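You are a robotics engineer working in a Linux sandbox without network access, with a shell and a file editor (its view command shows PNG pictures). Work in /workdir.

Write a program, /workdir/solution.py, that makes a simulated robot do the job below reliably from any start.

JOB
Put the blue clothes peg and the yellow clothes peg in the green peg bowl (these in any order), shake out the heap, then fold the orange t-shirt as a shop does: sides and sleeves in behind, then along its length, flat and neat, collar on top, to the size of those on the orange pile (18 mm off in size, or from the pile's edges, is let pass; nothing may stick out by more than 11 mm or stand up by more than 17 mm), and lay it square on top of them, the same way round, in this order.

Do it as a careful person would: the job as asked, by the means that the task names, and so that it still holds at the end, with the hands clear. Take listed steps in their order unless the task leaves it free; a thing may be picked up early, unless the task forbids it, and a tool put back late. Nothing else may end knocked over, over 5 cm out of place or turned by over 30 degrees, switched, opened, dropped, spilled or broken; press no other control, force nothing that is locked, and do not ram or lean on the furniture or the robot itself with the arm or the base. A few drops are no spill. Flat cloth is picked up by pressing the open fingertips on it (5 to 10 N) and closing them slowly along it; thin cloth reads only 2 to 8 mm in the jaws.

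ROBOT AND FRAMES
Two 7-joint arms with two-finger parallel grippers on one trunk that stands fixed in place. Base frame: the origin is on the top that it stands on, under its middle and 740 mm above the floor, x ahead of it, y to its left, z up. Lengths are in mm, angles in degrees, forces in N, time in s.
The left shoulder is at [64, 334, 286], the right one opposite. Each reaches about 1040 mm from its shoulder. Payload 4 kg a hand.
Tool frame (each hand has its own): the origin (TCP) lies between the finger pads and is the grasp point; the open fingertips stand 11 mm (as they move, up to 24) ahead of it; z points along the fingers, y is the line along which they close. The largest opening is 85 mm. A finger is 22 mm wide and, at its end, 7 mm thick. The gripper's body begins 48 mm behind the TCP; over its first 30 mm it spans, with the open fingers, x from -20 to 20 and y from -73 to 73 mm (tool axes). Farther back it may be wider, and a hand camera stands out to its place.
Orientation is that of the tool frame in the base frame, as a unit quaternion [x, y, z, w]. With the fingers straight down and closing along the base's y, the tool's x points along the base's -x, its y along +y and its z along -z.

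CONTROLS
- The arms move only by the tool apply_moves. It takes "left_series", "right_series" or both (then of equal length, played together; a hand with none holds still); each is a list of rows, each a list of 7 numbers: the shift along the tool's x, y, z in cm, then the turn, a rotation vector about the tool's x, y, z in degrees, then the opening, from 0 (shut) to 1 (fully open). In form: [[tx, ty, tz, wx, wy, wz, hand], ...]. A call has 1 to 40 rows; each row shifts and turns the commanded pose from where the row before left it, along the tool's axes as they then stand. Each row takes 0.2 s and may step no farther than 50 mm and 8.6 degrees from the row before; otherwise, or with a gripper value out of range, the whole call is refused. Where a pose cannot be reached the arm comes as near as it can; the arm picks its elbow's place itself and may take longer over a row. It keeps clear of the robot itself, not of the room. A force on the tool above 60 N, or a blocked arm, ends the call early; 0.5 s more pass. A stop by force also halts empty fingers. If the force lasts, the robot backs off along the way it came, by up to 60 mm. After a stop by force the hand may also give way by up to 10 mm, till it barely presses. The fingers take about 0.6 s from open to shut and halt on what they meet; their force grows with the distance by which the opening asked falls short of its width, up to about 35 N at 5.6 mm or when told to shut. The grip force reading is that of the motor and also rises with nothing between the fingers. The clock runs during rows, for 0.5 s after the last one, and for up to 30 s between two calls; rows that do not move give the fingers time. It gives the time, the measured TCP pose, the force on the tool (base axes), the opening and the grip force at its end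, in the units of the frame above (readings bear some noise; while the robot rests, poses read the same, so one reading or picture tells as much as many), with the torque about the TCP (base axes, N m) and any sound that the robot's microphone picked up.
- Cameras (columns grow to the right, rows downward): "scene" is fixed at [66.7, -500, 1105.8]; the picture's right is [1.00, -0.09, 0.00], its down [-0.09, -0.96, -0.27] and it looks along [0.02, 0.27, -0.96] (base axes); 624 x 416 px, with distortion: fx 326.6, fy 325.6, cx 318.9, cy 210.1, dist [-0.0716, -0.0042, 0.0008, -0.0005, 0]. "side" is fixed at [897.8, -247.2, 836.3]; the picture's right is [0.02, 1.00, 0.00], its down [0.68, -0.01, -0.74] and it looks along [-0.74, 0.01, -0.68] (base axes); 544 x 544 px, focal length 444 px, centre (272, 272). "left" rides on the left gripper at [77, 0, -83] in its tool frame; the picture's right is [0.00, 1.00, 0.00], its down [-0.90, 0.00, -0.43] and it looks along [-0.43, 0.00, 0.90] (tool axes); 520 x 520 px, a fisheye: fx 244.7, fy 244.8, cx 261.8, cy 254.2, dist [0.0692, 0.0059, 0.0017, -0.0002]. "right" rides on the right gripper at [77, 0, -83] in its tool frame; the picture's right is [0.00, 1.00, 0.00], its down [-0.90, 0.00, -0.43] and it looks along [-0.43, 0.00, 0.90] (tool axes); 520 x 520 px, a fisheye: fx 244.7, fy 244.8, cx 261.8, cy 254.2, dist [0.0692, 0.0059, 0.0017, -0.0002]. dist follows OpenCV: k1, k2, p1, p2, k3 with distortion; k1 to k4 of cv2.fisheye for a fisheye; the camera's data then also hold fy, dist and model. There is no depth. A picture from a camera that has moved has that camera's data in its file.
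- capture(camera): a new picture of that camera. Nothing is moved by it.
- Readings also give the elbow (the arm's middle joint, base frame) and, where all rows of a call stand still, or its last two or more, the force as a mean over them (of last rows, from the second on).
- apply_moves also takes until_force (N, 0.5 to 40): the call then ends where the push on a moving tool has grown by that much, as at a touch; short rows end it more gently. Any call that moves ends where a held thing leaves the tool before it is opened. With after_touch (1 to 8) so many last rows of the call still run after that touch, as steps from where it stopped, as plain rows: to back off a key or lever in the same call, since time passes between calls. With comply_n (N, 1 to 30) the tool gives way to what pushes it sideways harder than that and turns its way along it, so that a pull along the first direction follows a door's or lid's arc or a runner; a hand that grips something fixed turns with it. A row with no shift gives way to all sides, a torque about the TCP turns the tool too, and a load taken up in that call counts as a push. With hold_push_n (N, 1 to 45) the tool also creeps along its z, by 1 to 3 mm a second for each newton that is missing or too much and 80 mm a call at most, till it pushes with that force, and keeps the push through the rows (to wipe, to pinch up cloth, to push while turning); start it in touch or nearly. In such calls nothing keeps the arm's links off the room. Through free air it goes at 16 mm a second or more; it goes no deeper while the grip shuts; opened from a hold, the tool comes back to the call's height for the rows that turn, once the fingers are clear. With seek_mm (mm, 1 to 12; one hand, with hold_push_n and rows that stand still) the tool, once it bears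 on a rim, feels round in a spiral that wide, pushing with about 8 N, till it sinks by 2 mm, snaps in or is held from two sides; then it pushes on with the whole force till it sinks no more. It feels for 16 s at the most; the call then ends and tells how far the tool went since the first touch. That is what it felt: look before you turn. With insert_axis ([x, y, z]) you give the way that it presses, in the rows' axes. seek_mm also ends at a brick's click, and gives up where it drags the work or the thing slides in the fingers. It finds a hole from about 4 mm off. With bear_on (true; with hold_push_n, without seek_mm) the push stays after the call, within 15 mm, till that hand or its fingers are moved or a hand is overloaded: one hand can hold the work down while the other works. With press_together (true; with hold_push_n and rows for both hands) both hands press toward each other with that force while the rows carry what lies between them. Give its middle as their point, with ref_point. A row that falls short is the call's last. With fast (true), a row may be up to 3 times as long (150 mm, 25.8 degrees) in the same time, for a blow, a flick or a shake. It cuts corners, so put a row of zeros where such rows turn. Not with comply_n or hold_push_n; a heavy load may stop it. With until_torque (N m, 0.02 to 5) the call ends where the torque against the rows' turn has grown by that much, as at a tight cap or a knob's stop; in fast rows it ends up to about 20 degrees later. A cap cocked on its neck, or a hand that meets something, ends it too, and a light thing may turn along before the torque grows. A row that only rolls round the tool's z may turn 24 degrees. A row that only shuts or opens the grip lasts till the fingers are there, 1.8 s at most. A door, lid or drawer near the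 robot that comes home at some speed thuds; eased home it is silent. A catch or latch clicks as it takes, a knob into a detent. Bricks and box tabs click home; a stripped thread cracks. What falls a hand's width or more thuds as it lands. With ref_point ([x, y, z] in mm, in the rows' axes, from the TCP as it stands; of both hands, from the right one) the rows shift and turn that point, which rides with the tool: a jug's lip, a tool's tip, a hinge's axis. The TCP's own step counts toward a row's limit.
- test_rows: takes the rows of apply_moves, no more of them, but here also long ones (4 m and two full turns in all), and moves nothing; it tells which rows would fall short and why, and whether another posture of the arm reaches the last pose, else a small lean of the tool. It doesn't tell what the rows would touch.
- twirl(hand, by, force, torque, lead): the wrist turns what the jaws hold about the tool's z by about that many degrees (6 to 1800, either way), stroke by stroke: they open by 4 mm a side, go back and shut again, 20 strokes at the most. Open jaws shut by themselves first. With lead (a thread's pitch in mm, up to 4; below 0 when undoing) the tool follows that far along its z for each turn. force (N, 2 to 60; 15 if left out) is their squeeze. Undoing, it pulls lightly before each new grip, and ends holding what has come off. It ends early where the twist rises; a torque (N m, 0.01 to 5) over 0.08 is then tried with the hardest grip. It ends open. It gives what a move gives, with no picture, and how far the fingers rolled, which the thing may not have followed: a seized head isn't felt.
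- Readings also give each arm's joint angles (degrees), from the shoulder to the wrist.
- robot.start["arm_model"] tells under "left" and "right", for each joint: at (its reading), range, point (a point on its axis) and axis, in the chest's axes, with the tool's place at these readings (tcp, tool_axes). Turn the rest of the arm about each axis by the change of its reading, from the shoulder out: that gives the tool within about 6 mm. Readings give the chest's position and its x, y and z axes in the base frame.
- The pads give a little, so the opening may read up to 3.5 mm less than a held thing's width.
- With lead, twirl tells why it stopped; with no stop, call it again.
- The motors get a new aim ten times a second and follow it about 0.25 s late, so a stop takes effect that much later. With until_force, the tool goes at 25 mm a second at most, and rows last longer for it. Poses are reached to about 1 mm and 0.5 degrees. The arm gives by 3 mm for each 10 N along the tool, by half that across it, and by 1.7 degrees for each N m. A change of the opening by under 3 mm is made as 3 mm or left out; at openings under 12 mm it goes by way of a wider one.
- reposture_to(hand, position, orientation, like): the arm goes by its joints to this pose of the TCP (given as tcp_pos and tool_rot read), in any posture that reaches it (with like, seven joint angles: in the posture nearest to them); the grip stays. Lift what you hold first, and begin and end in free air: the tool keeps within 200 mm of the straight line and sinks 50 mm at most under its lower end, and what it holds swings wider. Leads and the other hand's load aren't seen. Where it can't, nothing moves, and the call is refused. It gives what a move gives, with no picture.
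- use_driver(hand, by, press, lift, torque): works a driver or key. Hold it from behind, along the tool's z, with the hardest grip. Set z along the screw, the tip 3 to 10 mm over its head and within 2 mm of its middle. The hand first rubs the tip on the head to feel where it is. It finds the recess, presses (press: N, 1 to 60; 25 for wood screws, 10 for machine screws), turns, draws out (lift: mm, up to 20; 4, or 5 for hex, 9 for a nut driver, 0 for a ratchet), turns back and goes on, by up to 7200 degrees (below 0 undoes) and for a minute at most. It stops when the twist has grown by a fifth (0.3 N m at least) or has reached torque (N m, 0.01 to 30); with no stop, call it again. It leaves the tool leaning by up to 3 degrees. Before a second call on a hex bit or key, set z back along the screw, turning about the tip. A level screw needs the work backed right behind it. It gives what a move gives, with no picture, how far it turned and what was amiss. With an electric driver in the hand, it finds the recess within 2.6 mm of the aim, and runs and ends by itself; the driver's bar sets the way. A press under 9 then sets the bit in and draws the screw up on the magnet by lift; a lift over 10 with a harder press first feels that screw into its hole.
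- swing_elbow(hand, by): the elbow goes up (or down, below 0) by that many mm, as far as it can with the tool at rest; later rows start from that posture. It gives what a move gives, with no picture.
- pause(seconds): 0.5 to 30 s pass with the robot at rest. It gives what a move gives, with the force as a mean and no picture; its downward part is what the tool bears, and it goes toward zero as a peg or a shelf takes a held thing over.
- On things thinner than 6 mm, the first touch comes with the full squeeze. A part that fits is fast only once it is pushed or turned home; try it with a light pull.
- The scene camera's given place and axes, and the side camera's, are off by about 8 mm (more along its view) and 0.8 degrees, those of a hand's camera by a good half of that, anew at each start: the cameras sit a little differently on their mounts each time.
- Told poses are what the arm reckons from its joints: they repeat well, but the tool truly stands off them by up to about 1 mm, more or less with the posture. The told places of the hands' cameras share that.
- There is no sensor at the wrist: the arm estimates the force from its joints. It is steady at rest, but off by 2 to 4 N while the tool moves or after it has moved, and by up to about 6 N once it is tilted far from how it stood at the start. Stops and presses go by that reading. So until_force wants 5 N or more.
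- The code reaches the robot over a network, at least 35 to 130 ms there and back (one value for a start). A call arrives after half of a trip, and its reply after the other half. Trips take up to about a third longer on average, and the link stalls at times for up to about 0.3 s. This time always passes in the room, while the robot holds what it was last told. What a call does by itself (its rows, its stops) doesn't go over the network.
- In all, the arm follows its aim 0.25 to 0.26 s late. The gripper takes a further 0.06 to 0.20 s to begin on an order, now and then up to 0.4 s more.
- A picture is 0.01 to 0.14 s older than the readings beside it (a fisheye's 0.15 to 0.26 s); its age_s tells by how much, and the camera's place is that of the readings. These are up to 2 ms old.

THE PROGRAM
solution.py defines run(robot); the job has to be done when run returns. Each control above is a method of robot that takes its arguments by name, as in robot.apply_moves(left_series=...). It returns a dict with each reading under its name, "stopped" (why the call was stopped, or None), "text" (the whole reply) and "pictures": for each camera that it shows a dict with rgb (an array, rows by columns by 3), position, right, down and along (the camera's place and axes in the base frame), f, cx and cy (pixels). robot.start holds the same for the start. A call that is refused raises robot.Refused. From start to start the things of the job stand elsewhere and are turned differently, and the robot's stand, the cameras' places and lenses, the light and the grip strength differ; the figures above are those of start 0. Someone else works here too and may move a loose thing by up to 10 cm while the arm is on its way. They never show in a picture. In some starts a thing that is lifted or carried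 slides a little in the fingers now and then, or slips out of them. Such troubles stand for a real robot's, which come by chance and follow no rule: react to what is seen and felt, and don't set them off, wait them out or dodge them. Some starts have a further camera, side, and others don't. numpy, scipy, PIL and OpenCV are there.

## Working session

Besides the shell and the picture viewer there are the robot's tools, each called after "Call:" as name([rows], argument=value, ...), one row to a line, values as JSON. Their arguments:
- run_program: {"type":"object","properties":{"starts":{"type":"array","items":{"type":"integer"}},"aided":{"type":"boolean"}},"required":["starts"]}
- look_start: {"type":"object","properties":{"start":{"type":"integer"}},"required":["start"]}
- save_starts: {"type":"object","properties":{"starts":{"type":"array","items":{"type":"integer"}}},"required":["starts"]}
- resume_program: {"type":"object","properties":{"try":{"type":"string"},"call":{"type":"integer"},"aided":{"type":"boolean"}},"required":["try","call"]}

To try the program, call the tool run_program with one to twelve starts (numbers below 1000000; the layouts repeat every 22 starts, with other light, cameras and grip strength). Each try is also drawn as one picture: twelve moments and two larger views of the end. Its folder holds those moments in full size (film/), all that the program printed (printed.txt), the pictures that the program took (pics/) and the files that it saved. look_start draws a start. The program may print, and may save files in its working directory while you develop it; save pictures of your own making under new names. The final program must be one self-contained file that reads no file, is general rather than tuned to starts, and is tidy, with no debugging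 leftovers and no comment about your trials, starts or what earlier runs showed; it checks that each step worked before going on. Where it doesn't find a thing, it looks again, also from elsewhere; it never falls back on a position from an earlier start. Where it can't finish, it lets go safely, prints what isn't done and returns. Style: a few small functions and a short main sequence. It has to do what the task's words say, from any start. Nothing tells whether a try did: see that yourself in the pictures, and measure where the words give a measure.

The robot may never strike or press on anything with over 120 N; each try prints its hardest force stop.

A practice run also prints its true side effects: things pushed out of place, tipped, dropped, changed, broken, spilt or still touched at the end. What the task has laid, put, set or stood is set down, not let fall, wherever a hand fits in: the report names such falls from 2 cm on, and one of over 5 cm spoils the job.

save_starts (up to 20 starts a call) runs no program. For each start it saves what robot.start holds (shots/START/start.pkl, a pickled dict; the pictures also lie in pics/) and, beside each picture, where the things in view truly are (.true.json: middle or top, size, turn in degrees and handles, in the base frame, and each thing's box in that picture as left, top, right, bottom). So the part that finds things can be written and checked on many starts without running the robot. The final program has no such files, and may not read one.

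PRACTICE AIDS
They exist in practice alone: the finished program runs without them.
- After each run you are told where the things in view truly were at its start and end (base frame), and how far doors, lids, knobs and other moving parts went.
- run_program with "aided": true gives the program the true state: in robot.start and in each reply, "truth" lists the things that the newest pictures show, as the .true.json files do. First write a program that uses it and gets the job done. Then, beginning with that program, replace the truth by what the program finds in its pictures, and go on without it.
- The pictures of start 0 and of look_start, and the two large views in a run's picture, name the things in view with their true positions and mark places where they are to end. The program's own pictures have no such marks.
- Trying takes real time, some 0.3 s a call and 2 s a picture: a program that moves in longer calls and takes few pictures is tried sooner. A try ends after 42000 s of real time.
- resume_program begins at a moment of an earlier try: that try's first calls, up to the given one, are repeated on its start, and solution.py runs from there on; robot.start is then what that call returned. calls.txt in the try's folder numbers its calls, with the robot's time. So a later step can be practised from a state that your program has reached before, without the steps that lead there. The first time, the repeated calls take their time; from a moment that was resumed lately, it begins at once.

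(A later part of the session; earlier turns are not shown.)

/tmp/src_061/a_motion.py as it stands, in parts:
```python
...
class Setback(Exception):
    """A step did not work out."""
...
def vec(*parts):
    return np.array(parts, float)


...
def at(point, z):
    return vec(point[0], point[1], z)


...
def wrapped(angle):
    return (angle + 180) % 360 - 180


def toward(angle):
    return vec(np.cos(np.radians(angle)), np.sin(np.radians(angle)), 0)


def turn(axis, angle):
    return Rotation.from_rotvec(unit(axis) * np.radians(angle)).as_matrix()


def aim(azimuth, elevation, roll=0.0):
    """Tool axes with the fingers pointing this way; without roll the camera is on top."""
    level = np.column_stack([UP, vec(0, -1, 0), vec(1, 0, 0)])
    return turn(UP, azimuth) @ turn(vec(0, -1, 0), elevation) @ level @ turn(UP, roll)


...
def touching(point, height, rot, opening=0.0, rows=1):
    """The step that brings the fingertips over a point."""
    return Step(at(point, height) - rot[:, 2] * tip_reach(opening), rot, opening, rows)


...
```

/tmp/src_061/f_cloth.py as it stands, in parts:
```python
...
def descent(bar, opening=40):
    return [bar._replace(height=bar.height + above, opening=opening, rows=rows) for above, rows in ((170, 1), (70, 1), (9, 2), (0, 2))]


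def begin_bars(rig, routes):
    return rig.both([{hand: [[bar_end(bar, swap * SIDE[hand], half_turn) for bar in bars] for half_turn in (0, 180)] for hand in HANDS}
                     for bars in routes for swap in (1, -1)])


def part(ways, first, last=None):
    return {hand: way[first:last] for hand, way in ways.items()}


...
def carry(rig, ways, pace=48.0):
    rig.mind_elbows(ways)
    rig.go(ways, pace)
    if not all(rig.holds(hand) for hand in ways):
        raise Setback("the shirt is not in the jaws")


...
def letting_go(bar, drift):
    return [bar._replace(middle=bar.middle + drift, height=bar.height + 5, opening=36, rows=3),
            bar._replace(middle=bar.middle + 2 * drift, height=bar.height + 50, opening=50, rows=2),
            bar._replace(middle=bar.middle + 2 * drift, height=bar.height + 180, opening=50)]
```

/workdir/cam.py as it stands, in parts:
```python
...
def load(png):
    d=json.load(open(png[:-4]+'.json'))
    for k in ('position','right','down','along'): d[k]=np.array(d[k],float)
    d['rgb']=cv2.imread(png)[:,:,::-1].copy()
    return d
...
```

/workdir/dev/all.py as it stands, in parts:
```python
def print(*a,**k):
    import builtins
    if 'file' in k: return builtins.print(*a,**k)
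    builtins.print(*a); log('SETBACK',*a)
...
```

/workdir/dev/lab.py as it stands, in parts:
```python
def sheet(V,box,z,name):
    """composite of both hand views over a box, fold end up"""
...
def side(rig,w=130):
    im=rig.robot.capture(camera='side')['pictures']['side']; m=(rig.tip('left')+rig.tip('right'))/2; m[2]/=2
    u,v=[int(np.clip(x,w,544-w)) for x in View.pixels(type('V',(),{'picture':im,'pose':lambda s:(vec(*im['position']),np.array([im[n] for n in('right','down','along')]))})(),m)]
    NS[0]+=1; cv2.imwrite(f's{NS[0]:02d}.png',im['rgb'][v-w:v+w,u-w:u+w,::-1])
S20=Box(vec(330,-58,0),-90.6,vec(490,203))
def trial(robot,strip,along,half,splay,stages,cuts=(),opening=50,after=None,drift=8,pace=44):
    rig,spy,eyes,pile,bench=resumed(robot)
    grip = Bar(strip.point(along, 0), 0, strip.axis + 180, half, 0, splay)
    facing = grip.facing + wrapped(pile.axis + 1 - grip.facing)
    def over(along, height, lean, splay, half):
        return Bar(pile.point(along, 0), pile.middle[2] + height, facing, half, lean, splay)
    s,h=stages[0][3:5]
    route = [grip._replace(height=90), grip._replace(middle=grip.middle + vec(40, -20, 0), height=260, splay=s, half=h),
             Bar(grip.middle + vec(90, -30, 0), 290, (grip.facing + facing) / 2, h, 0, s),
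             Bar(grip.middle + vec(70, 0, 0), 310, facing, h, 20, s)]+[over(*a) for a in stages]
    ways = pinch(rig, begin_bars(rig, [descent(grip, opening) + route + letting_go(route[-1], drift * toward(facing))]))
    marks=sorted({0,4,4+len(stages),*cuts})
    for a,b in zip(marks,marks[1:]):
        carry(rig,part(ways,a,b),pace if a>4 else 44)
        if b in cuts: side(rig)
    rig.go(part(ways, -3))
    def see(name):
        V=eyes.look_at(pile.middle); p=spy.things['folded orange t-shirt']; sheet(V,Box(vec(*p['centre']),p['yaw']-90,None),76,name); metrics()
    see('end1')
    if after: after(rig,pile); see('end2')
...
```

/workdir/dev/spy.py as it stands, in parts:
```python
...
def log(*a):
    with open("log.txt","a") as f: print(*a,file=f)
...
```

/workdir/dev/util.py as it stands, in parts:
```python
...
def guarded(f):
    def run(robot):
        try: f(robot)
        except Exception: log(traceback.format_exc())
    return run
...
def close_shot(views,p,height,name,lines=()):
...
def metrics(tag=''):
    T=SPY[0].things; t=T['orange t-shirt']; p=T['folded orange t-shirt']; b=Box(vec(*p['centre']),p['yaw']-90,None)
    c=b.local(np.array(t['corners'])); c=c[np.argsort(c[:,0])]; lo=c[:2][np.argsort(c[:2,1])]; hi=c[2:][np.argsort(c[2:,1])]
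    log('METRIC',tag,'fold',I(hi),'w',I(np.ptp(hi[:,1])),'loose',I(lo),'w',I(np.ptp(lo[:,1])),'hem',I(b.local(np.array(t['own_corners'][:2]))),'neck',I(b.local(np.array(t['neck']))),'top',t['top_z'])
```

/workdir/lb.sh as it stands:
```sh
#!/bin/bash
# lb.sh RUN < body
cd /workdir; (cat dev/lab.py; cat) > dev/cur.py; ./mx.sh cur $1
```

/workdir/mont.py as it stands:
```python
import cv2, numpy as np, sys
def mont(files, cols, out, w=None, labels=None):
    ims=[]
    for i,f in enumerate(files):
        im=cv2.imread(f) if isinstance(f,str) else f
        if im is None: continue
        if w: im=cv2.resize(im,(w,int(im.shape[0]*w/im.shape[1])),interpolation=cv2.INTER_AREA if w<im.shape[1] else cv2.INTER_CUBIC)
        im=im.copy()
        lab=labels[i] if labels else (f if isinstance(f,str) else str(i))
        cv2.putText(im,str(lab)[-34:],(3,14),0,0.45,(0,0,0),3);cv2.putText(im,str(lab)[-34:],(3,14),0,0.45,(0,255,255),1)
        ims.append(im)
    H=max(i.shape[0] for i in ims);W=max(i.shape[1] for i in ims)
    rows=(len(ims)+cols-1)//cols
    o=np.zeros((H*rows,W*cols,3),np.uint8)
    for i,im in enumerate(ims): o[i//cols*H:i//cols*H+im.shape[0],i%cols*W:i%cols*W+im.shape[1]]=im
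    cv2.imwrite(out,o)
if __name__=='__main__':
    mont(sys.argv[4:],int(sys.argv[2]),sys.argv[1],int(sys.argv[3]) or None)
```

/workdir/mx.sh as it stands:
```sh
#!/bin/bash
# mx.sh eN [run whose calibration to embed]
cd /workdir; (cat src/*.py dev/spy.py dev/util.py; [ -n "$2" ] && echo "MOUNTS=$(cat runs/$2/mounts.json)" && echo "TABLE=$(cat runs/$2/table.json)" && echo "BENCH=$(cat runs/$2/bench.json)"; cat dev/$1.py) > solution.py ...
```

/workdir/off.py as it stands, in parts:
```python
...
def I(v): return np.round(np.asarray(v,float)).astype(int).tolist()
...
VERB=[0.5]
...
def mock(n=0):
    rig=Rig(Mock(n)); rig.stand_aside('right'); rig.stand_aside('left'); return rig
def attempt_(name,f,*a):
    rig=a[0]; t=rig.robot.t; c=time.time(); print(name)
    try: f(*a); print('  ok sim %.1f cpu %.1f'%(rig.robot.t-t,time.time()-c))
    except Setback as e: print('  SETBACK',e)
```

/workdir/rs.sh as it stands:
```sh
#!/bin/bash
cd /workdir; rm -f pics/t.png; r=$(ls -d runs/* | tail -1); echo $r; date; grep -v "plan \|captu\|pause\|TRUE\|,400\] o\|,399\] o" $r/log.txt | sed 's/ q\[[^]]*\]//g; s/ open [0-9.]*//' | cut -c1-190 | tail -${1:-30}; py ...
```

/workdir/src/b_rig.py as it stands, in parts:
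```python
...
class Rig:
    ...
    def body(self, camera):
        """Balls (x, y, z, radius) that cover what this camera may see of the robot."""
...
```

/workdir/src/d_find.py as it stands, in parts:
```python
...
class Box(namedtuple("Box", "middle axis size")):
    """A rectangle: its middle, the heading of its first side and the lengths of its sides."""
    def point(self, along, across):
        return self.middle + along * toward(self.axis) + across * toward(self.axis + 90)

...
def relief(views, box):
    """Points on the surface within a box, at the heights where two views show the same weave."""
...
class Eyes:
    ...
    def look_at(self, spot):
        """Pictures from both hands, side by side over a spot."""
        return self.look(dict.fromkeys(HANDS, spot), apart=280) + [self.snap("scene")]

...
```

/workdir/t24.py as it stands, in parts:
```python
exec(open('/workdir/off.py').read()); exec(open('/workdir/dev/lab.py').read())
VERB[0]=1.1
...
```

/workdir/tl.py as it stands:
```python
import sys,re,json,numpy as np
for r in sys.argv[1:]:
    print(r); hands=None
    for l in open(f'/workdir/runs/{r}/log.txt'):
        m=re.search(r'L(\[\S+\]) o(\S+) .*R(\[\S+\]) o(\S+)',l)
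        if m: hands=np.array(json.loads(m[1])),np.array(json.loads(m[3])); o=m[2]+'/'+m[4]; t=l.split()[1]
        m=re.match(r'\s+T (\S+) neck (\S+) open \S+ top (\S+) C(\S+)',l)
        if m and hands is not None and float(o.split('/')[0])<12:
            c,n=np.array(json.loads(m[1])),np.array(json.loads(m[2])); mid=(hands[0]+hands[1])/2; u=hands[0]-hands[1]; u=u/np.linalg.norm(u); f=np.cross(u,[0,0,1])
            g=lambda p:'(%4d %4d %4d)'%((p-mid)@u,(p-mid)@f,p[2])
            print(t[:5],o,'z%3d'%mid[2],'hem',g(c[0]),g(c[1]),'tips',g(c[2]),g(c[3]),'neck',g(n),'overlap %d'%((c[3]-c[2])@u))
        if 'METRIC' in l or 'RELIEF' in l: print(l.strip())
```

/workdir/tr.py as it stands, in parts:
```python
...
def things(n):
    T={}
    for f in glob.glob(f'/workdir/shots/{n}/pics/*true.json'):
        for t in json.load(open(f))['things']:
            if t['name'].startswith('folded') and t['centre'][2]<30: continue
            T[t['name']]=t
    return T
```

View /workdir/pics/t.png

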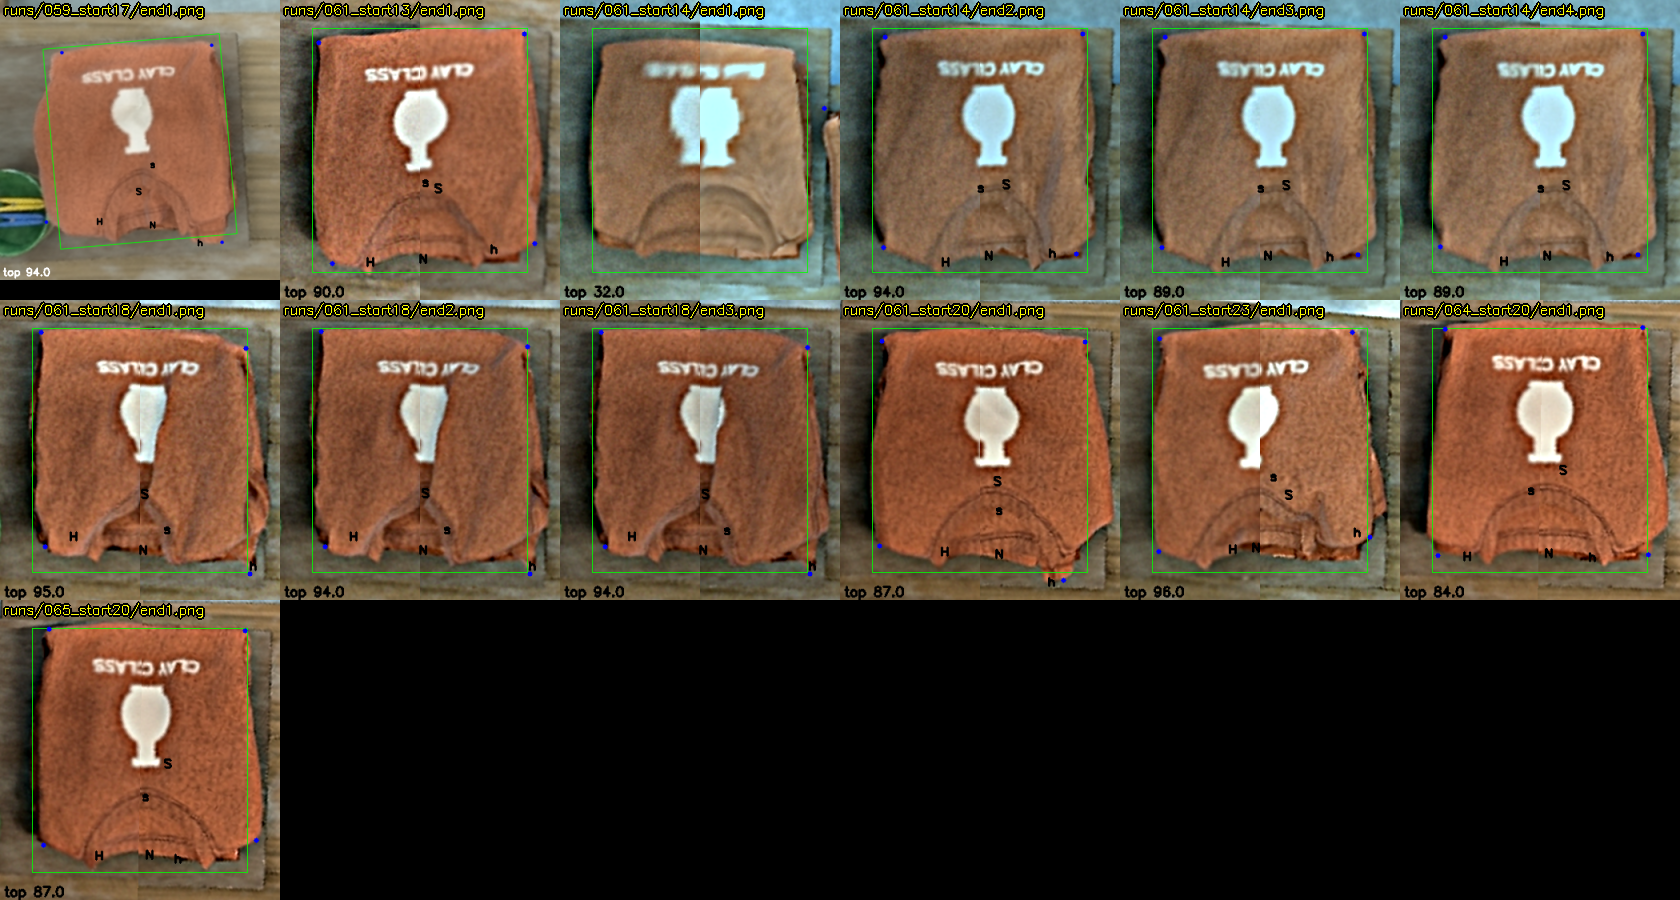

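```bash
cd /workdir && cat >> dev/lab.py <<'EOF'
Bar = namedtuple("Bar", "middle height facing half lean splay opening rows toe", defaults=(0, 0, 0, 1, 0))
def bar_end(bar, side, half_turn):
    across = toward(bar.facing + 90)
    rot = turn(across, bar.lean) @ turn(toward(bar.facing), -side * bar.splay) @ aim(bar.facing + (90 - bar.toe) * side + half_turn, -90)
    return touching(at(bar.middle, 0) + side * bar.half * across, bar.height, rot, bar.opening, bar.rows)
EOF
python3 - <<'EOF'
p='/workdir/dev/lab.py'; s=open(p).read()
s=s.replace("after=None,drift=8,pace=44):","after=None,drift=8,pace=44,toe=0):").replace("grip = Bar(strip.point(along, 0), 0, strip.axis + 180, half, 0, splay)","grip = Bar(strip.point(along, 0), 0, strip.axis + 180, half, 0, splay, toe=toe)").replace("height=260, splay=s, half=h)","height=260, splay=s, half=h, toe=0)")
open(p,'w').write(s)
EOF
cat > body.py <<'EOF'
def go(robot):
    s,h=38,55
    trial(robot,S20,3,55,13,[(-150,250,30,s,h),(-140,200,30,s,h),(-65,190,30,s,h),(10,150,30,s,h),(55,95,30,s-4,h),(74,36,25,22,56),(103,22,25,12,58)],cuts=(2,4,8),toe=18)
EOF
cat > t25.py <<'EOF'
exec(open('/workdir/off.py').read()); exec(open('/workdir/dev/lab.py').read()); exec(open('/workdir/body.py').read())
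b=json.load(open('runs/061_start20/bench.json')); pile=Box(vec(*b[3]),b[4],vec(*b[5]))
VERB[0]=0.1
def resumed(r): return r,None,None,pile,None
def pinch(rig,w):
    for h in w: print(h,[I(np.degrees(np.arcsin(s.rot[:2,2]))) for s in w[h][6:-3]])
    raise Setback('fine')
attempt_('',go,mock(20))
EOF
cat > lt.sh <<'EOF'
#!/bin/bash
cd /workdir; ./py t25.py; (cat body.py; echo "run=guarded(go)") | ./lb.sh ${1:-061_start20}
EOF
chmod +x lt.sh; ./lt.sh
```

```text
left [[-16, -38], [-20, -31], [-23, -38], [-23, -38], [-23, -38], [-24, -34], [-23, -22], [-24, -12]]
right [[-16, 38], [-23, 38], [-23, 38], [-23, 38], [-23, 38], [-24, 34], [-23, 22], [-24, 19]]
  SETBACK fine
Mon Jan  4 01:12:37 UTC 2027
```

Call:
resume_program(try="061_start20", call=211, aided=true)

```text
start 20: the program ran to its end; ended at 430 s after 23 calls; force stops 0; side effects: pile board was pushed out of place; picture: runs/072_start20/film.png
truly, at the start (base frame, mm): blue clothes peg middle [361.0, -34.0, 20.0], turned 77.0 degrees; green peg bowl middle [241.0, -32.0, 32.0], turned 89.0 degrees; yellow clothes peg middle [421.0, -35.0, 20.0], turned 101.0 degrees; orange t-shirt middle [77.0, -725.0, 35.0], its own corners (two of the hem, then the upper outer ends) [[157.0, -722.0, 2.0], [82.0, -749.0, 2.0], [50.0, -628.0, 1.0], [144.0, -791.0, 3.0]], the middle of its top edge [-21.0, -684.0, 2.0], 18% lying open; folded orange t-shirt middle [323.0, -226.0, 43.0], turned 90.0 degrees; folded orange t-shirt middle [317.0, -232.0, 22.0], turned 88.0 degrees; shirt board middle [319.0, -159.0, 6.0], turned 89.0 degrees
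truly, at the end (base frame, mm): blue clothes peg middle [228.0, 505.0, 28.0], turned 90.0 degrees; green peg bowl middle [240.0, 505.0, 32.0], turned 91.0 degrees; yellow clothes peg middle [251.0, 506.0, 27.0], turned 94.0 degrees; orange t-shirt middle [328.0, 308.0, 66.0], its own corners (two of the hem, then the upper outer ends) [[208.0, 253.0, 62.0], [208.0, 397.0, 63.0], [280.0, 283.0, 75.0], [277.0, 307.0, 60.0]], the middle of its top edge [213.0, 280.0, 62.0], 29% lying open; folded orange t-shirt middle [326.0, 312.0, 43.0], turned 91.0 degrees; folded orange t-shirt middle [320.0, 306.0, 22.0], turned 88.0 degrees; shirt board middle [321.0, 380.0, 6.0], turned 89.0 degrees
```

```bash
cd /workdir && ./rs.sh 0 4; python3 tl.py $(ls runs | tail -1)
```

```text
runs/072_start20
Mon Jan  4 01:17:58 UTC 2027
072_start20
[401| 5.6/6.9 z 30 hem ( -41  229    2) (  48  223    2) tips ( -41 -110   10) (  47 -129    2) neck ( -11 -215    2) overlap 88
[403| 4.3/6.4 z276 hem ( -53    0   24) (  68    5   20) tips ( -24  -12  104) (   4   28   95) neck ( -25  -14   37) overlap 28
[409| 2.8/5.2 z328 hem ( -45  -10   73) (  70  -12   75) tips ( -28  -18  156) (   0   19  147) neck ( -32  -21   91) overlap 28
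[409| 2.8/5.2 z328 hem ( -46  -11   73) (  70   -9   74) tips ( -29  -18  156) (   0   19  147) neck ( -33  -20   90) overlap 29
[416| 2.8/5.2 z213 hem ( -55 -163   26) (  80 -172   37) tips ( -30 -111   79) (  -2 -104   65) neck ( -33 -159   35) overlap 27
[418| 3.2/5.2 z 91 hem ( -57 -231   62) (  86 -232   63) tips ( -26 -159   75) (  -2 -162   60) neck ( -30 -226   61) overlap 23
RELIEF [62, 70, 79, 86, 91] [-76, -60]
METRIC  fold [[106, -106], [112, 89]] w 195 loose [[-113, -110], [-110, 121]] w 231 hem [[-119, -57], [-116, 87]] neck [-114, -30] top 104.0
```

View /workdir/pics/t.png

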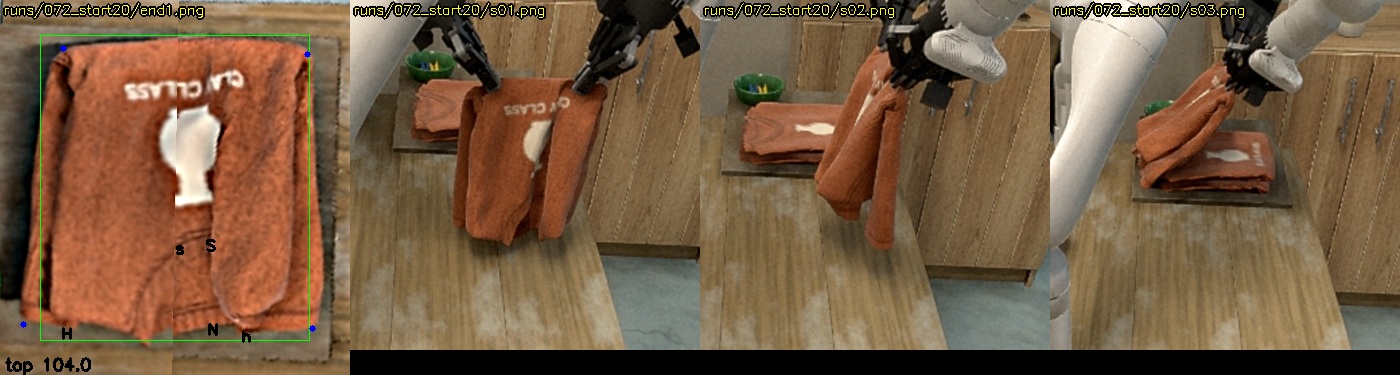

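```bash
cd /workdir && for r in 028_start2 029_start2 030_start2 031_start2 032_start2 046_start4 062_start20; do echo $r: $(ls runs/$r | tr '\n' ' ') $(ls runs/$r/pics 2>/dev/null | grep png | tr '\n' ' '); done; ls runs/032_start2/film | head -30; awk '/^def fold_length/,/^def run/' runs/046_start4/solution.py | tail -32 | cut -c1-220
```

```text
028_start2: calls.txt caps.jsonl film.png log.txt printed.txt solution.py texts.txt
029_start2: calls.txt caps.jsonl film.png log.txt printed.txt solution.py texts.txt
030_start2: calls.txt caps.jsonl film.png log.txt printed.txt solution.py texts.txt
031_start2: calls.txt caps.jsonl film.png log.txt printed.txt solution.py texts.txt
032_start2: calls.txt caps.jsonl film.png log.txt printed.txt solution.py texts.txt
046_start4: calls.txt caps.jsonl end.png film.png log.txt mounts.json packet.png printed.txt solution.py table.json texts.txt
062_start20: calls.txt film film.png log.txt mounts.json pics printed.txt solution.py table.json 248_scene.png
def fold_length(rig, strip):
    ahead=toward(strip.axis+180)
    grip=Bar(strip.point(0,0),0,strip.axis+180,70,0,12)
    route=[grip._replace(middle=grip.middle+a*ahead,height=z) for a,z in ((-50,80),(-170,135),(-60,105),(100,60),(200,35),(225,25))]
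    ways=pinch(rig,begin_bars(rig,[descent(grip,50)+route+letting_go(route[-1],8*ahead)]))
    stepwise(rig,ways,[0,2,3,4,6],40)
    rig.go(part(ways,-3))
def lay2(rig,packet,pile):
    grip=Bar(packet.point(packet.size[0]/2-190,0),0,packet.axis,70,0,12)
    def over(along,height,lean,splay): return Bar(pile.point(along,0),pile.middle[2]+height,pile.axis,grip.half,lean,splay)
    ahead=toward(packet.axis)
    route=[grip._replace(middle=grip.middle+20*ahead,height=90,splay=20),grip._replace(middle=grip.middle+120*ahead,height=240,splay=26),
           Bar(grip.middle+120*ahead+vec(30,0,0),280,(grip.facing+pile.axis)/2,70,0,26),Bar(grip.middle+140*ahead+vec(70,0,0),290,pile.axis,70,0,26),
           over(115,235,0,20),over(112,195,0,20),over(-10,120,5,20),over(-70,50,15,14),over(-82,25,18,12)]
    ways=pinch(rig,begin_bars(rig,[descent(grip._replace(height=6),56)+route+letting_go(route[-1],-6*toward(pile.axis))]))
    stepwise(rig,ways,[0,1,5,7,9],40)
    rig.go(part(ways,-3))
@guarded
def run(robot):ls: cannot access 'runs/032_start2/film': No such file or directory
```

```bash
cd /workdir && python3 -c "
import cv2
for r in ('028_start2','030_start2','031_start2','032_start2','062_start20'):
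    im=cv2.imread(f'runs/{r}/film.png'); print(im.shape); h=im.shape[0]; cv2.imwrite(f'/tmp/f{r[:3]}.png',im[int(h*.58):])
"; python3 mont.py pics/t.png 2 900 /tmp/f0[0-9][0-9].png runs/046_start4/packet.png runs/046_start4/end.png; tail -12 runs/062_start20/log.txt | sed 's/ q\[[^]]*\]//g' | cut -c1-170
```

```text
(1000, 1280, 3)
(1000, 1280, 3)
(1000, 1280, 3)
(1000, 1280, 3)
(1000, 1280, 3)
  File "solution.py", line 840, in begin_bars
    return rig.both([{hand: [[bar_end(bar, swap * SIDE[hand], half_turn) for bar in bars] for half_turn in (0, 180)] for hand in HANDS}
           ~~~~~~~~^^^^^^^^^^^^^^^^^^^^^^^^^^^^^^^^^^^^^^^^^^^^^^^^^^^^^^^^^^^^^^^^^^^^^^^^^^^^^^^^^^^^^^^^^^^^^^^^^^^^^^^^^^^^^^^^^^^^
                     for bars in routes for swap in (1, -1)])
                     ^^^^^^^^^^^^^^^^^^^^^^^^^^^^^^^^^^^^^^^^
  File "solution.py", line 369, in both
    return self.begin(best[1])
           ~~~~~~~~~~^^^^^^^^^
  File "solution.py", line 324, in begin
    raise Setback("a place is out of reach")
<run_path>.Setback: a place is out of reach
```

View /workdir/pics/t.png

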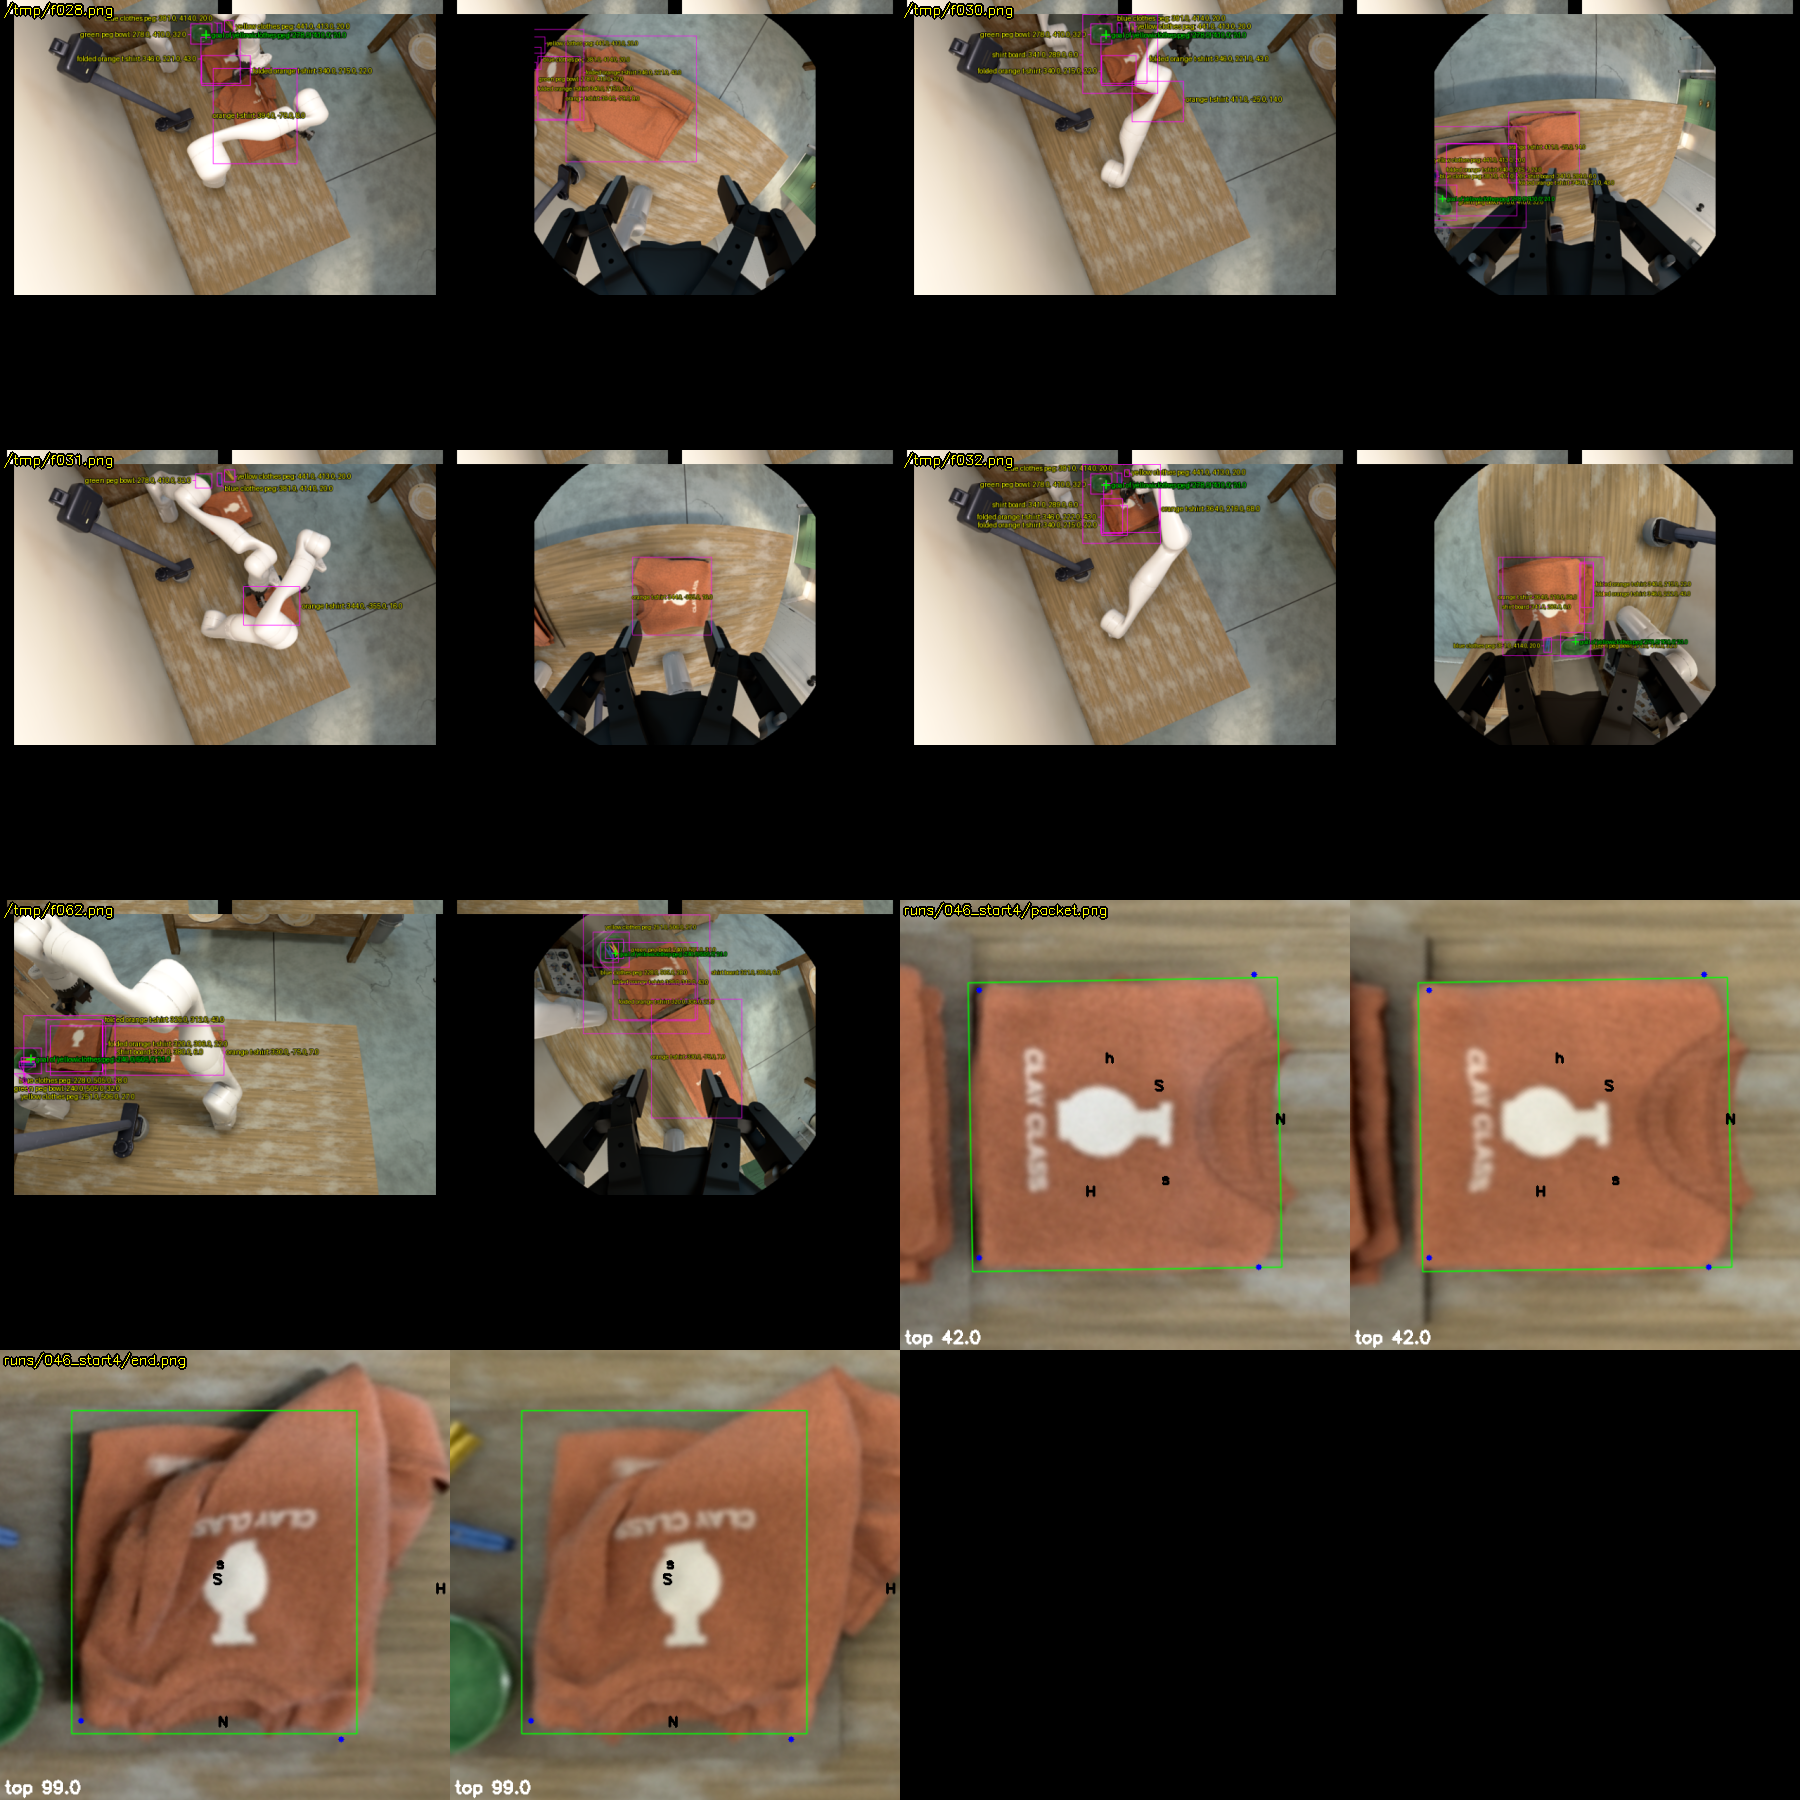

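```bash
cd /workdir && cat >> dev/lab.py <<'EOF'
def triald(robot,strip,along,half,splay,stages,cuts=(),pace=44,drift=8):
    rig,spy,eyes,pile,bench=resumed(robot)
    grip=Bar(strip.point(along,0),0,strip.axis+180,half,0,splay); ahead=toward(grip.facing)
    route=[grip._replace(middle=grip.middle+a*ahead,height=z,lean=l,half=half+2) for a,z,l in stages]
    ways = pinch(rig, begin_bars(rig, [descent(grip, 50) + route + letting_go(route[-1], drift * ahead)]))
    marks=sorted({0,len(stages),*cuts})
    for a,b in zip(marks,marks[1:]):
        carry(rig,part(ways,a,b),pace)
        if b in cuts: side(rig)
    rig.go(part(ways, -3))
    V=eyes.look_at(pile.middle); close_shot(V,route[-1].middle-105*ahead,74,'end1')
    p=relief(V,Box(at(route[-1].middle-105*ahead,49),grip.facing,vec(200,180))); log('RELIEF',I(np.percentile(p[:,2],[1,10,50,90,99]))); metrics()
EOF
cat > body.py <<'EOF'
def go(robot):
    triald(robot,S20,4,68,14,((20,70,0),(120,130,10),(240,150,10),(340,140,0),(410,105,-10),(455,70,-10)),cuts=(2,3,4,5))
EOF
sed -i 's/\[6:-3\]/[3:-3]/' t25.py; ./lt.sh
```

```text
   right room -1.46 at leg 10.00 miss 0 alone 0.10 q[82, 65, 0, 40, 19, 64, 89] p[257, 398, 97] z[33, 16, -93]
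  SETBACK a place is out of reach
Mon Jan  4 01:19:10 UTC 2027
```

```bash
cd /workdir && for v in "455 -35 14" "455 -45 18" "420 -30 14" "420 -20 22" "455 -20 26"; do set -- $v; cat > body.py <<EOF
def go(robot):
    triald(robot,S20,4,68,$3,((20,70,0),(120,130,0),(240,150,-10),(330,140,$2),($1-45,105,$2),($1,72,$2)),cuts=(2,3,4,5))
EOF
echo $v; ./py t25.py; done
```

```text
455 -35 14

left [[14, 0], [14, 0], [14, 10], [14, 34], [5, 41], [-6, 35]]
right [[-14, 0], [-14, 0], [-14, 10], [-14, 34], [-14, 34], [-14, 34]]
  SETBACK fine
455 -45 18

left [[18, 0], [18, 0], [18, 9], [18, 42], [10, 49], [-2, 45]]
right [[-18, 0], [-18, 0], [-18, 10], [-18, 43], [-18, 43], [-18, 43]]
  SETBACK fine
420 -30 14

left [[14, 0], [14, 0], [14, 10], [14, 29], [8, 37], [-5, 30]]
right [[-14, 0], [-14, 0], [-14, 10], [-14, 29], [-14, 29], [-14, 29]]
  SETBACK fine
420 -20 22

left [[22, 0], [22, 0], [22, 9], [15, 26], [4, 30], [-7, 20]]
right [[-22, 0], [-22, 0], [-22, 9], [-22, 19], [-18, 22], [-6, 20]]
  SETBACK fine
455 -20 26

   left room -0.01 at leg 9.00 miss 0 alone 0.06 q[25, 19, 16, 144, -150, -29, -38] p[266, 385, 95] z[-7, 34, -94]
   right room -0.01 at leg 9.00 miss 0 alone 3.00 q[62, 65, -2, 39, -4, 56, -62] p[403, 384, 95] z[7, 34, -94]
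left [[26, 0], [26, 0], [26, 12], [15, 25], [-4, 18], [-4, 20]]
right [[-26, 0], [-26, 0], [-26, 9], [-26, 22], [-19, 29], [4, 20]]
  SETBACK fine
```

```bash
cd /workdir && cat > body.py <<EOF
def go(robot):
    triald(robot,S20,4,68,14,((20,70,0),(120,130,0),(240,150,-10),(330,140,-25),(410,105,-35),(458,72,-35)),cuts=(2,3,4,5))
EOF
./lt.sh
```

```text
left [[14, 0], [14, 0], [14, 10], [14, 24], [5, 41], [-7, 35]]
right [[-14, 0], [-14, 0], [-14, 10], [-14, 24], [-14, 34], [-14, 34]]
  SETBACK fine
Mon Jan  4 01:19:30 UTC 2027
```

Call:
resume_program(try="061_start20", call=211, aided=true)

```text
start 20: the program ran to its end; ended at 423 s after 24 calls; force stops 0; side effects: pile board was pushed out of place; picture: runs/073_start20/film.png
truly, at the start (base frame, mm): blue clothes peg middle [361.0, -34.0, 20.0], turned 77.0 degrees; green peg bowl middle [241.0, -32.0, 32.0], turned 89.0 degrees; yellow clothes peg middle [421.0, -35.0, 20.0], turned 101.0 degrees; orange t-shirt middle [77.0, -725.0, 35.0], its own corners (two of the hem, then the upper outer ends) [[157.0, -722.0, 2.0], [82.0, -749.0, 2.0], [50.0, -628.0, 1.0], [144.0, -791.0, 3.0]], the middle of its top edge [-21.0, -684.0, 2.0], 18% lying open; folded orange t-shirt middle [323.0, -226.0, 43.0], turned 90.0 degrees; folded orange t-shirt middle [317.0, -232.0, 22.0], turned 88.0 degrees; shirt board middle [319.0, -159.0, 6.0], turned 89.0 degrees
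truly, at the end (base frame, mm): blue clothes peg middle [228.0, 505.0, 28.0], turned 90.0 degrees; green peg bowl middle [240.0, 505.0, 32.0], turned 91.0 degrees; yellow clothes peg middle [251.0, 506.0, 27.0], turned 94.0 degrees; orange t-shirt middle [336.0, 312.0, 64.0], its own corners (two of the hem, then the upper outer ends) [[386.0, 202.0, 50.0], [291.0, 205.0, 60.0], [360.0, 282.0, 70.0], [310.0, 262.0, 61.0]], the middle of its top edge [338.0, 194.0, 48.0], 29% lying open; folded orange t-shirt middle [326.0, 312.0, 43.0], turned 91.0 degrees; shirt board middle [321.0, 380.0, 6.0], turned 89.0 degrees; folded orange t-shirt middle [320.0, 306.0, 22.0], turned 88.0 degrees
```

```bash
cd /workdir && ./rs.sh 0 5; python3 tl.py $(ls runs | tail -1); r=$(ls -d runs/* | tail -1); python3 mont.py pics/t.png 3 600 $r/end1.png $r/s0*.png
```

```text
runs/073_start20
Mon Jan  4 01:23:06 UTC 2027
073_start20
[400| 6.9/7.6 z 30 hem ( -42  221    2) (  45  218    1) tips ( -39 -106   11) (  48 -122    1) neck (  -6 -211    2) overlap 88
[403| 6.9/7.6 z151 hem ( -40  102    2) (  47   97    1) tips ( -29  -29   23) (  32  -27    2) neck (  -1 -140    2) overlap 62
[404| 6.4/7.6 z173 hem ( -42   -8    2) (  42   -8    2) tips ( -25  -39   36) (  25  -40   17) neck (  -3 -119    2) overlap 50
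[406| 6.4/7.1 z162 hem ( -39  -78    1) (  44  -88    1) tips ( -25  -65   42) (  25  -69   23) neck (  -2 -145    2) overlap 50
[407| 6.4/7.1 z124 hem ( -38 -146   16) (  53 -145   30) tips ( -19  -88   70) (  32 -103   60) neck (   8 -150   15) overlap 51
[408| 6.4/7.1 z 91 hem ( -47 -179   51) (  47 -175   61) tips ( -20  -99   69) (  28 -119   61) neck (   0 -187   49) overlap 49
RELIEF [54, 68, 70, 74, 78]
METRIC  fold [[123, -108], [114, 96]] w 204 loose [[-103, -108], [-83, 109]] w 218 hem [[58, -111], [-37, -106]] neck [10, -118] top 90.0
```

View /workdir/pics/t.png

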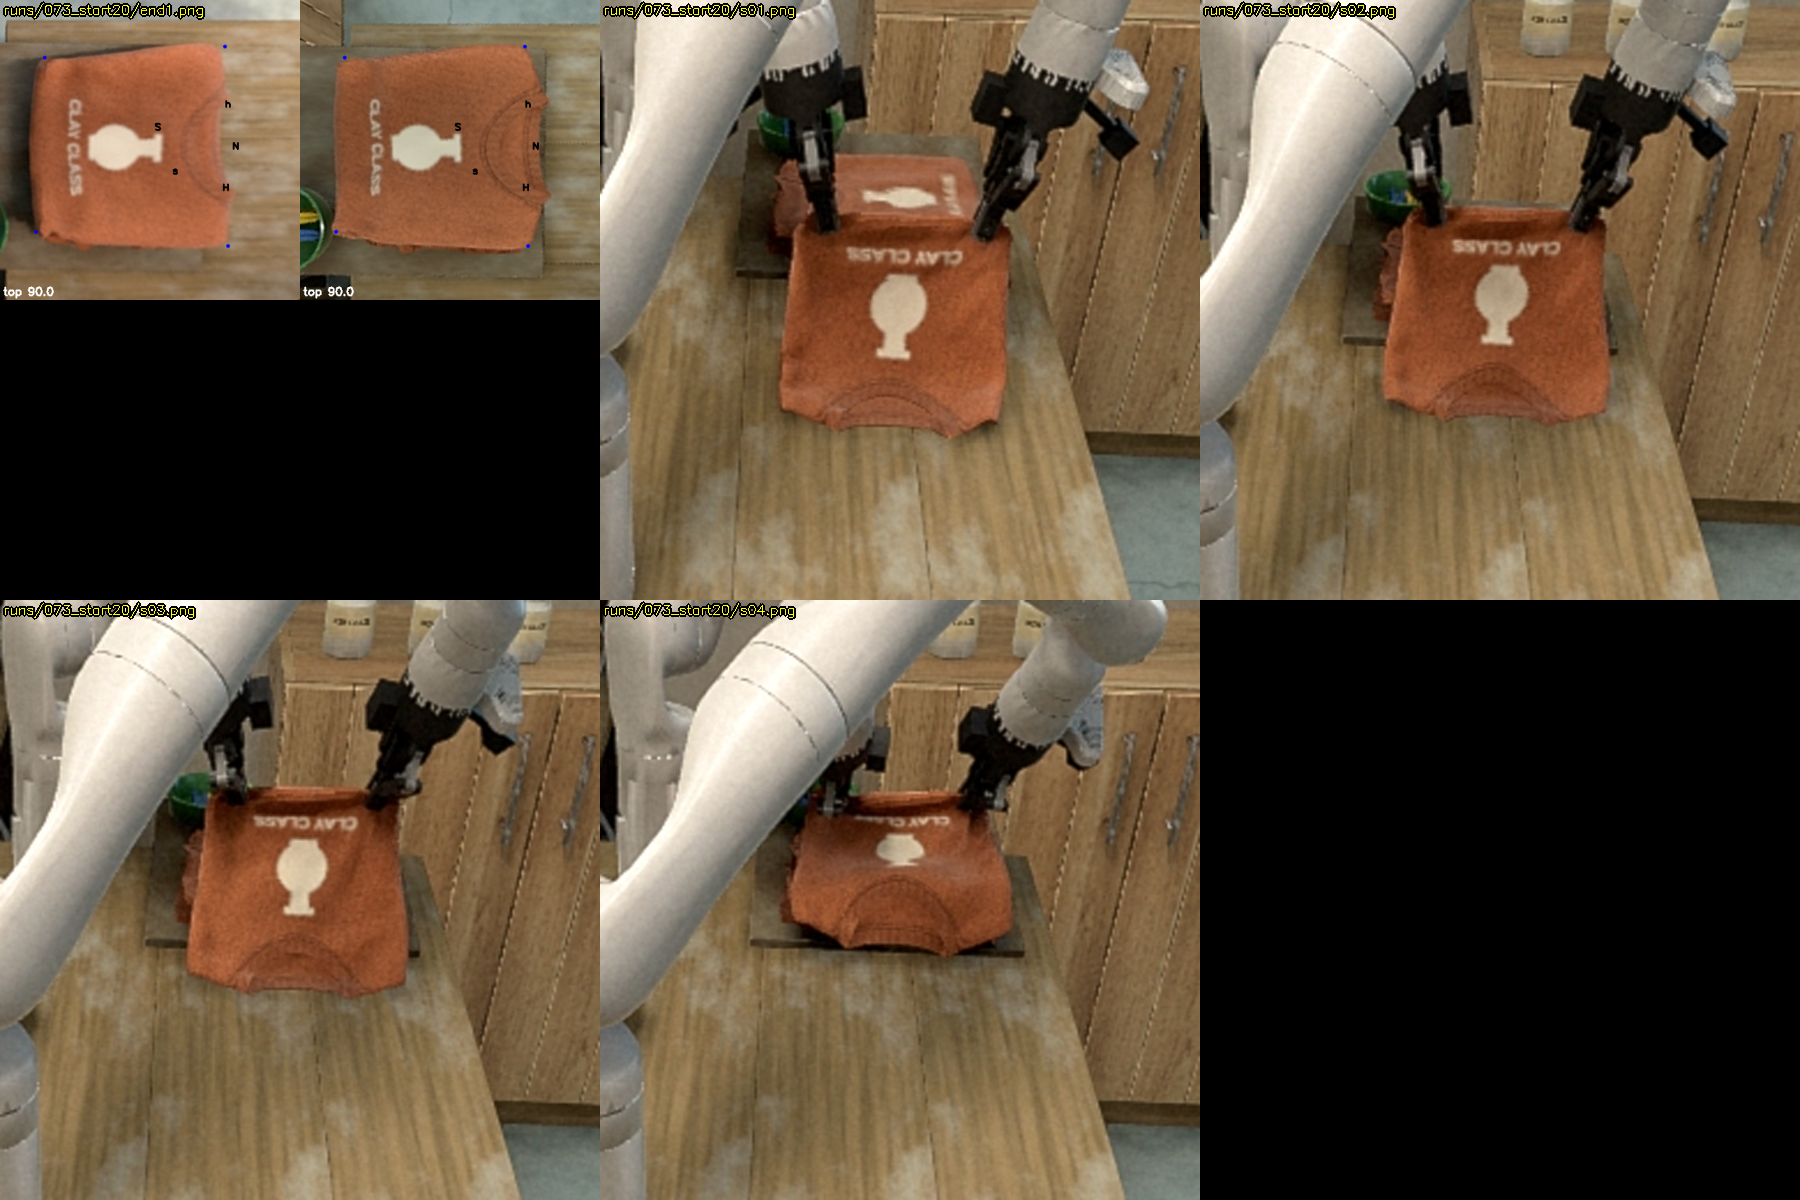

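```bash
cd /workdir && cat >> dev/lab.py <<'EOF'
def trialh(robot,strip,along,half,splay,first,stages,cuts=(),opening=50,drift=8,pace=44,back=120):
    rig,spy,eyes,pile,bench=resumed(robot)
    grip = Bar(strip.point(along, 0), 0, strip.axis + 180, half, 0, splay); ahead=toward(grip.facing)
    facing = grip.facing + wrapped(pile.axis + 1 - grip.facing)
    def over(along, height, lean, splay, half):
        return Bar(pile.point(along, 3), pile.middle[2] + height, facing, half, lean, splay)
    s,h=stages[0][3:5]
    route=[grip._replace(middle=grip.middle+a*ahead,height=z,lean=l,half=h,splay=sp) for a,z,l,sp in first]
    m=grip.middle+back*ahead
    route += [Bar(m + vec(60, 0, 0), 305, (grip.facing + facing) / 2, h, 0, s), Bar(m + vec(40, 0, 0), 310, facing, h, 20, s)]+[over(*a) for a in stages]
    ways = pinch(rig, begin_bars(rig, [descent(grip, opening) + route + letting_go(route[-1], drift * toward(facing))]))
    marks=sorted({0,len(first)+2,len(route),*cuts})
    for a,b in zip(marks,marks[1:]):
        carry(rig,part(ways,a,b),pace)
        if b in cuts: side(rig)
    rig.go(part(ways, -3))
    V=eyes.look_at(pile.middle); p=spy.things['folded orange t-shirt']; sheet(V,Box(vec(*p['centre']),p['yaw']-90,None),76,'end1'); metrics()
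EOF
cat > body.py <<EOF
def go(robot):
    s,h=24,58
    trialh(robot,S20,5,57,14,((15,40,0,14),(120,60,10,14),(220,80,10,14),(360,95,0,16),(370,190,-10,22),(300,270,0,s),(230,305,0,s)),
      [(-150,250,30,s,h),(-140,200,30,s,h),(-65,190,30,s,h),(10,150,30,s,h),(55,95,30,s,h),(74,36,25,18,h),(103,22,25,12,h+2)],cuts=(4,5,7))
EOF
./lt.sh
```

```text
   left room -0.59 at leg 7.00 miss 0 alone 0.85 q[-24, 15, -37, 137, 13, 35, -23] p[277, 298, 119] z[-7, 0, -100]
   right room -0.59 at leg 7.00 miss 0 alone 3.71 q[52, 62, -11, 42, -4, 71, -55] p[395, 291, 119] z[-14, 21, -97]
  SETBACK a place is out of reach
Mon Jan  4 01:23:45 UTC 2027
```

```bash
cd /workdir && for v in "350 -25 20" "350 -35 22" "330 -30 26"; do set -- $v; cat > body.py <<EOF
def go(robot):
    s,h=24,58
    trialh(robot,S20,5,57,14,((15,40,0,14),(120,60,10,14),(220,80,0,16),($1,95,$2,$3),($1+10,190,$2,24),(290,270,-15,s),(200,305,0,s)),
      [(-150,250,30,s,h),(-140,200,30,s,h),(-65,190,30,s,h),(10,150,30,s,h),(55,95,30,s,h),(74,36,25,18,h),(103,22,25,12,h+2)],cuts=(4,5,7),back=60)
EOF
./py t25.py | tee /tmp/o; grep -q fine /tmp/o && break; done; ./lt.sh >/dev/null
```

```text
left [[14, 0], [12, -10], [8, 4], [10, 31], [21, 30], [20, 17], [24, 3], [17, -17], [-18, -24], [-24, -24], [-27, -24], [-27, -24], [-27, -24], [-27, -24], [-24, -18], [-24, -12]]
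right [[-14, 0], [-14, -10], [-16, 0], [-20, 24], [-24, 27], [-20, 18], [-20, 11], [-17, 17], [-18, 24], [-27, 24], [-27, 24], [-27, 24], [-27, 24], [-27, 24], [-24, 18], [-24, 19]]
  SETBACK fine
```

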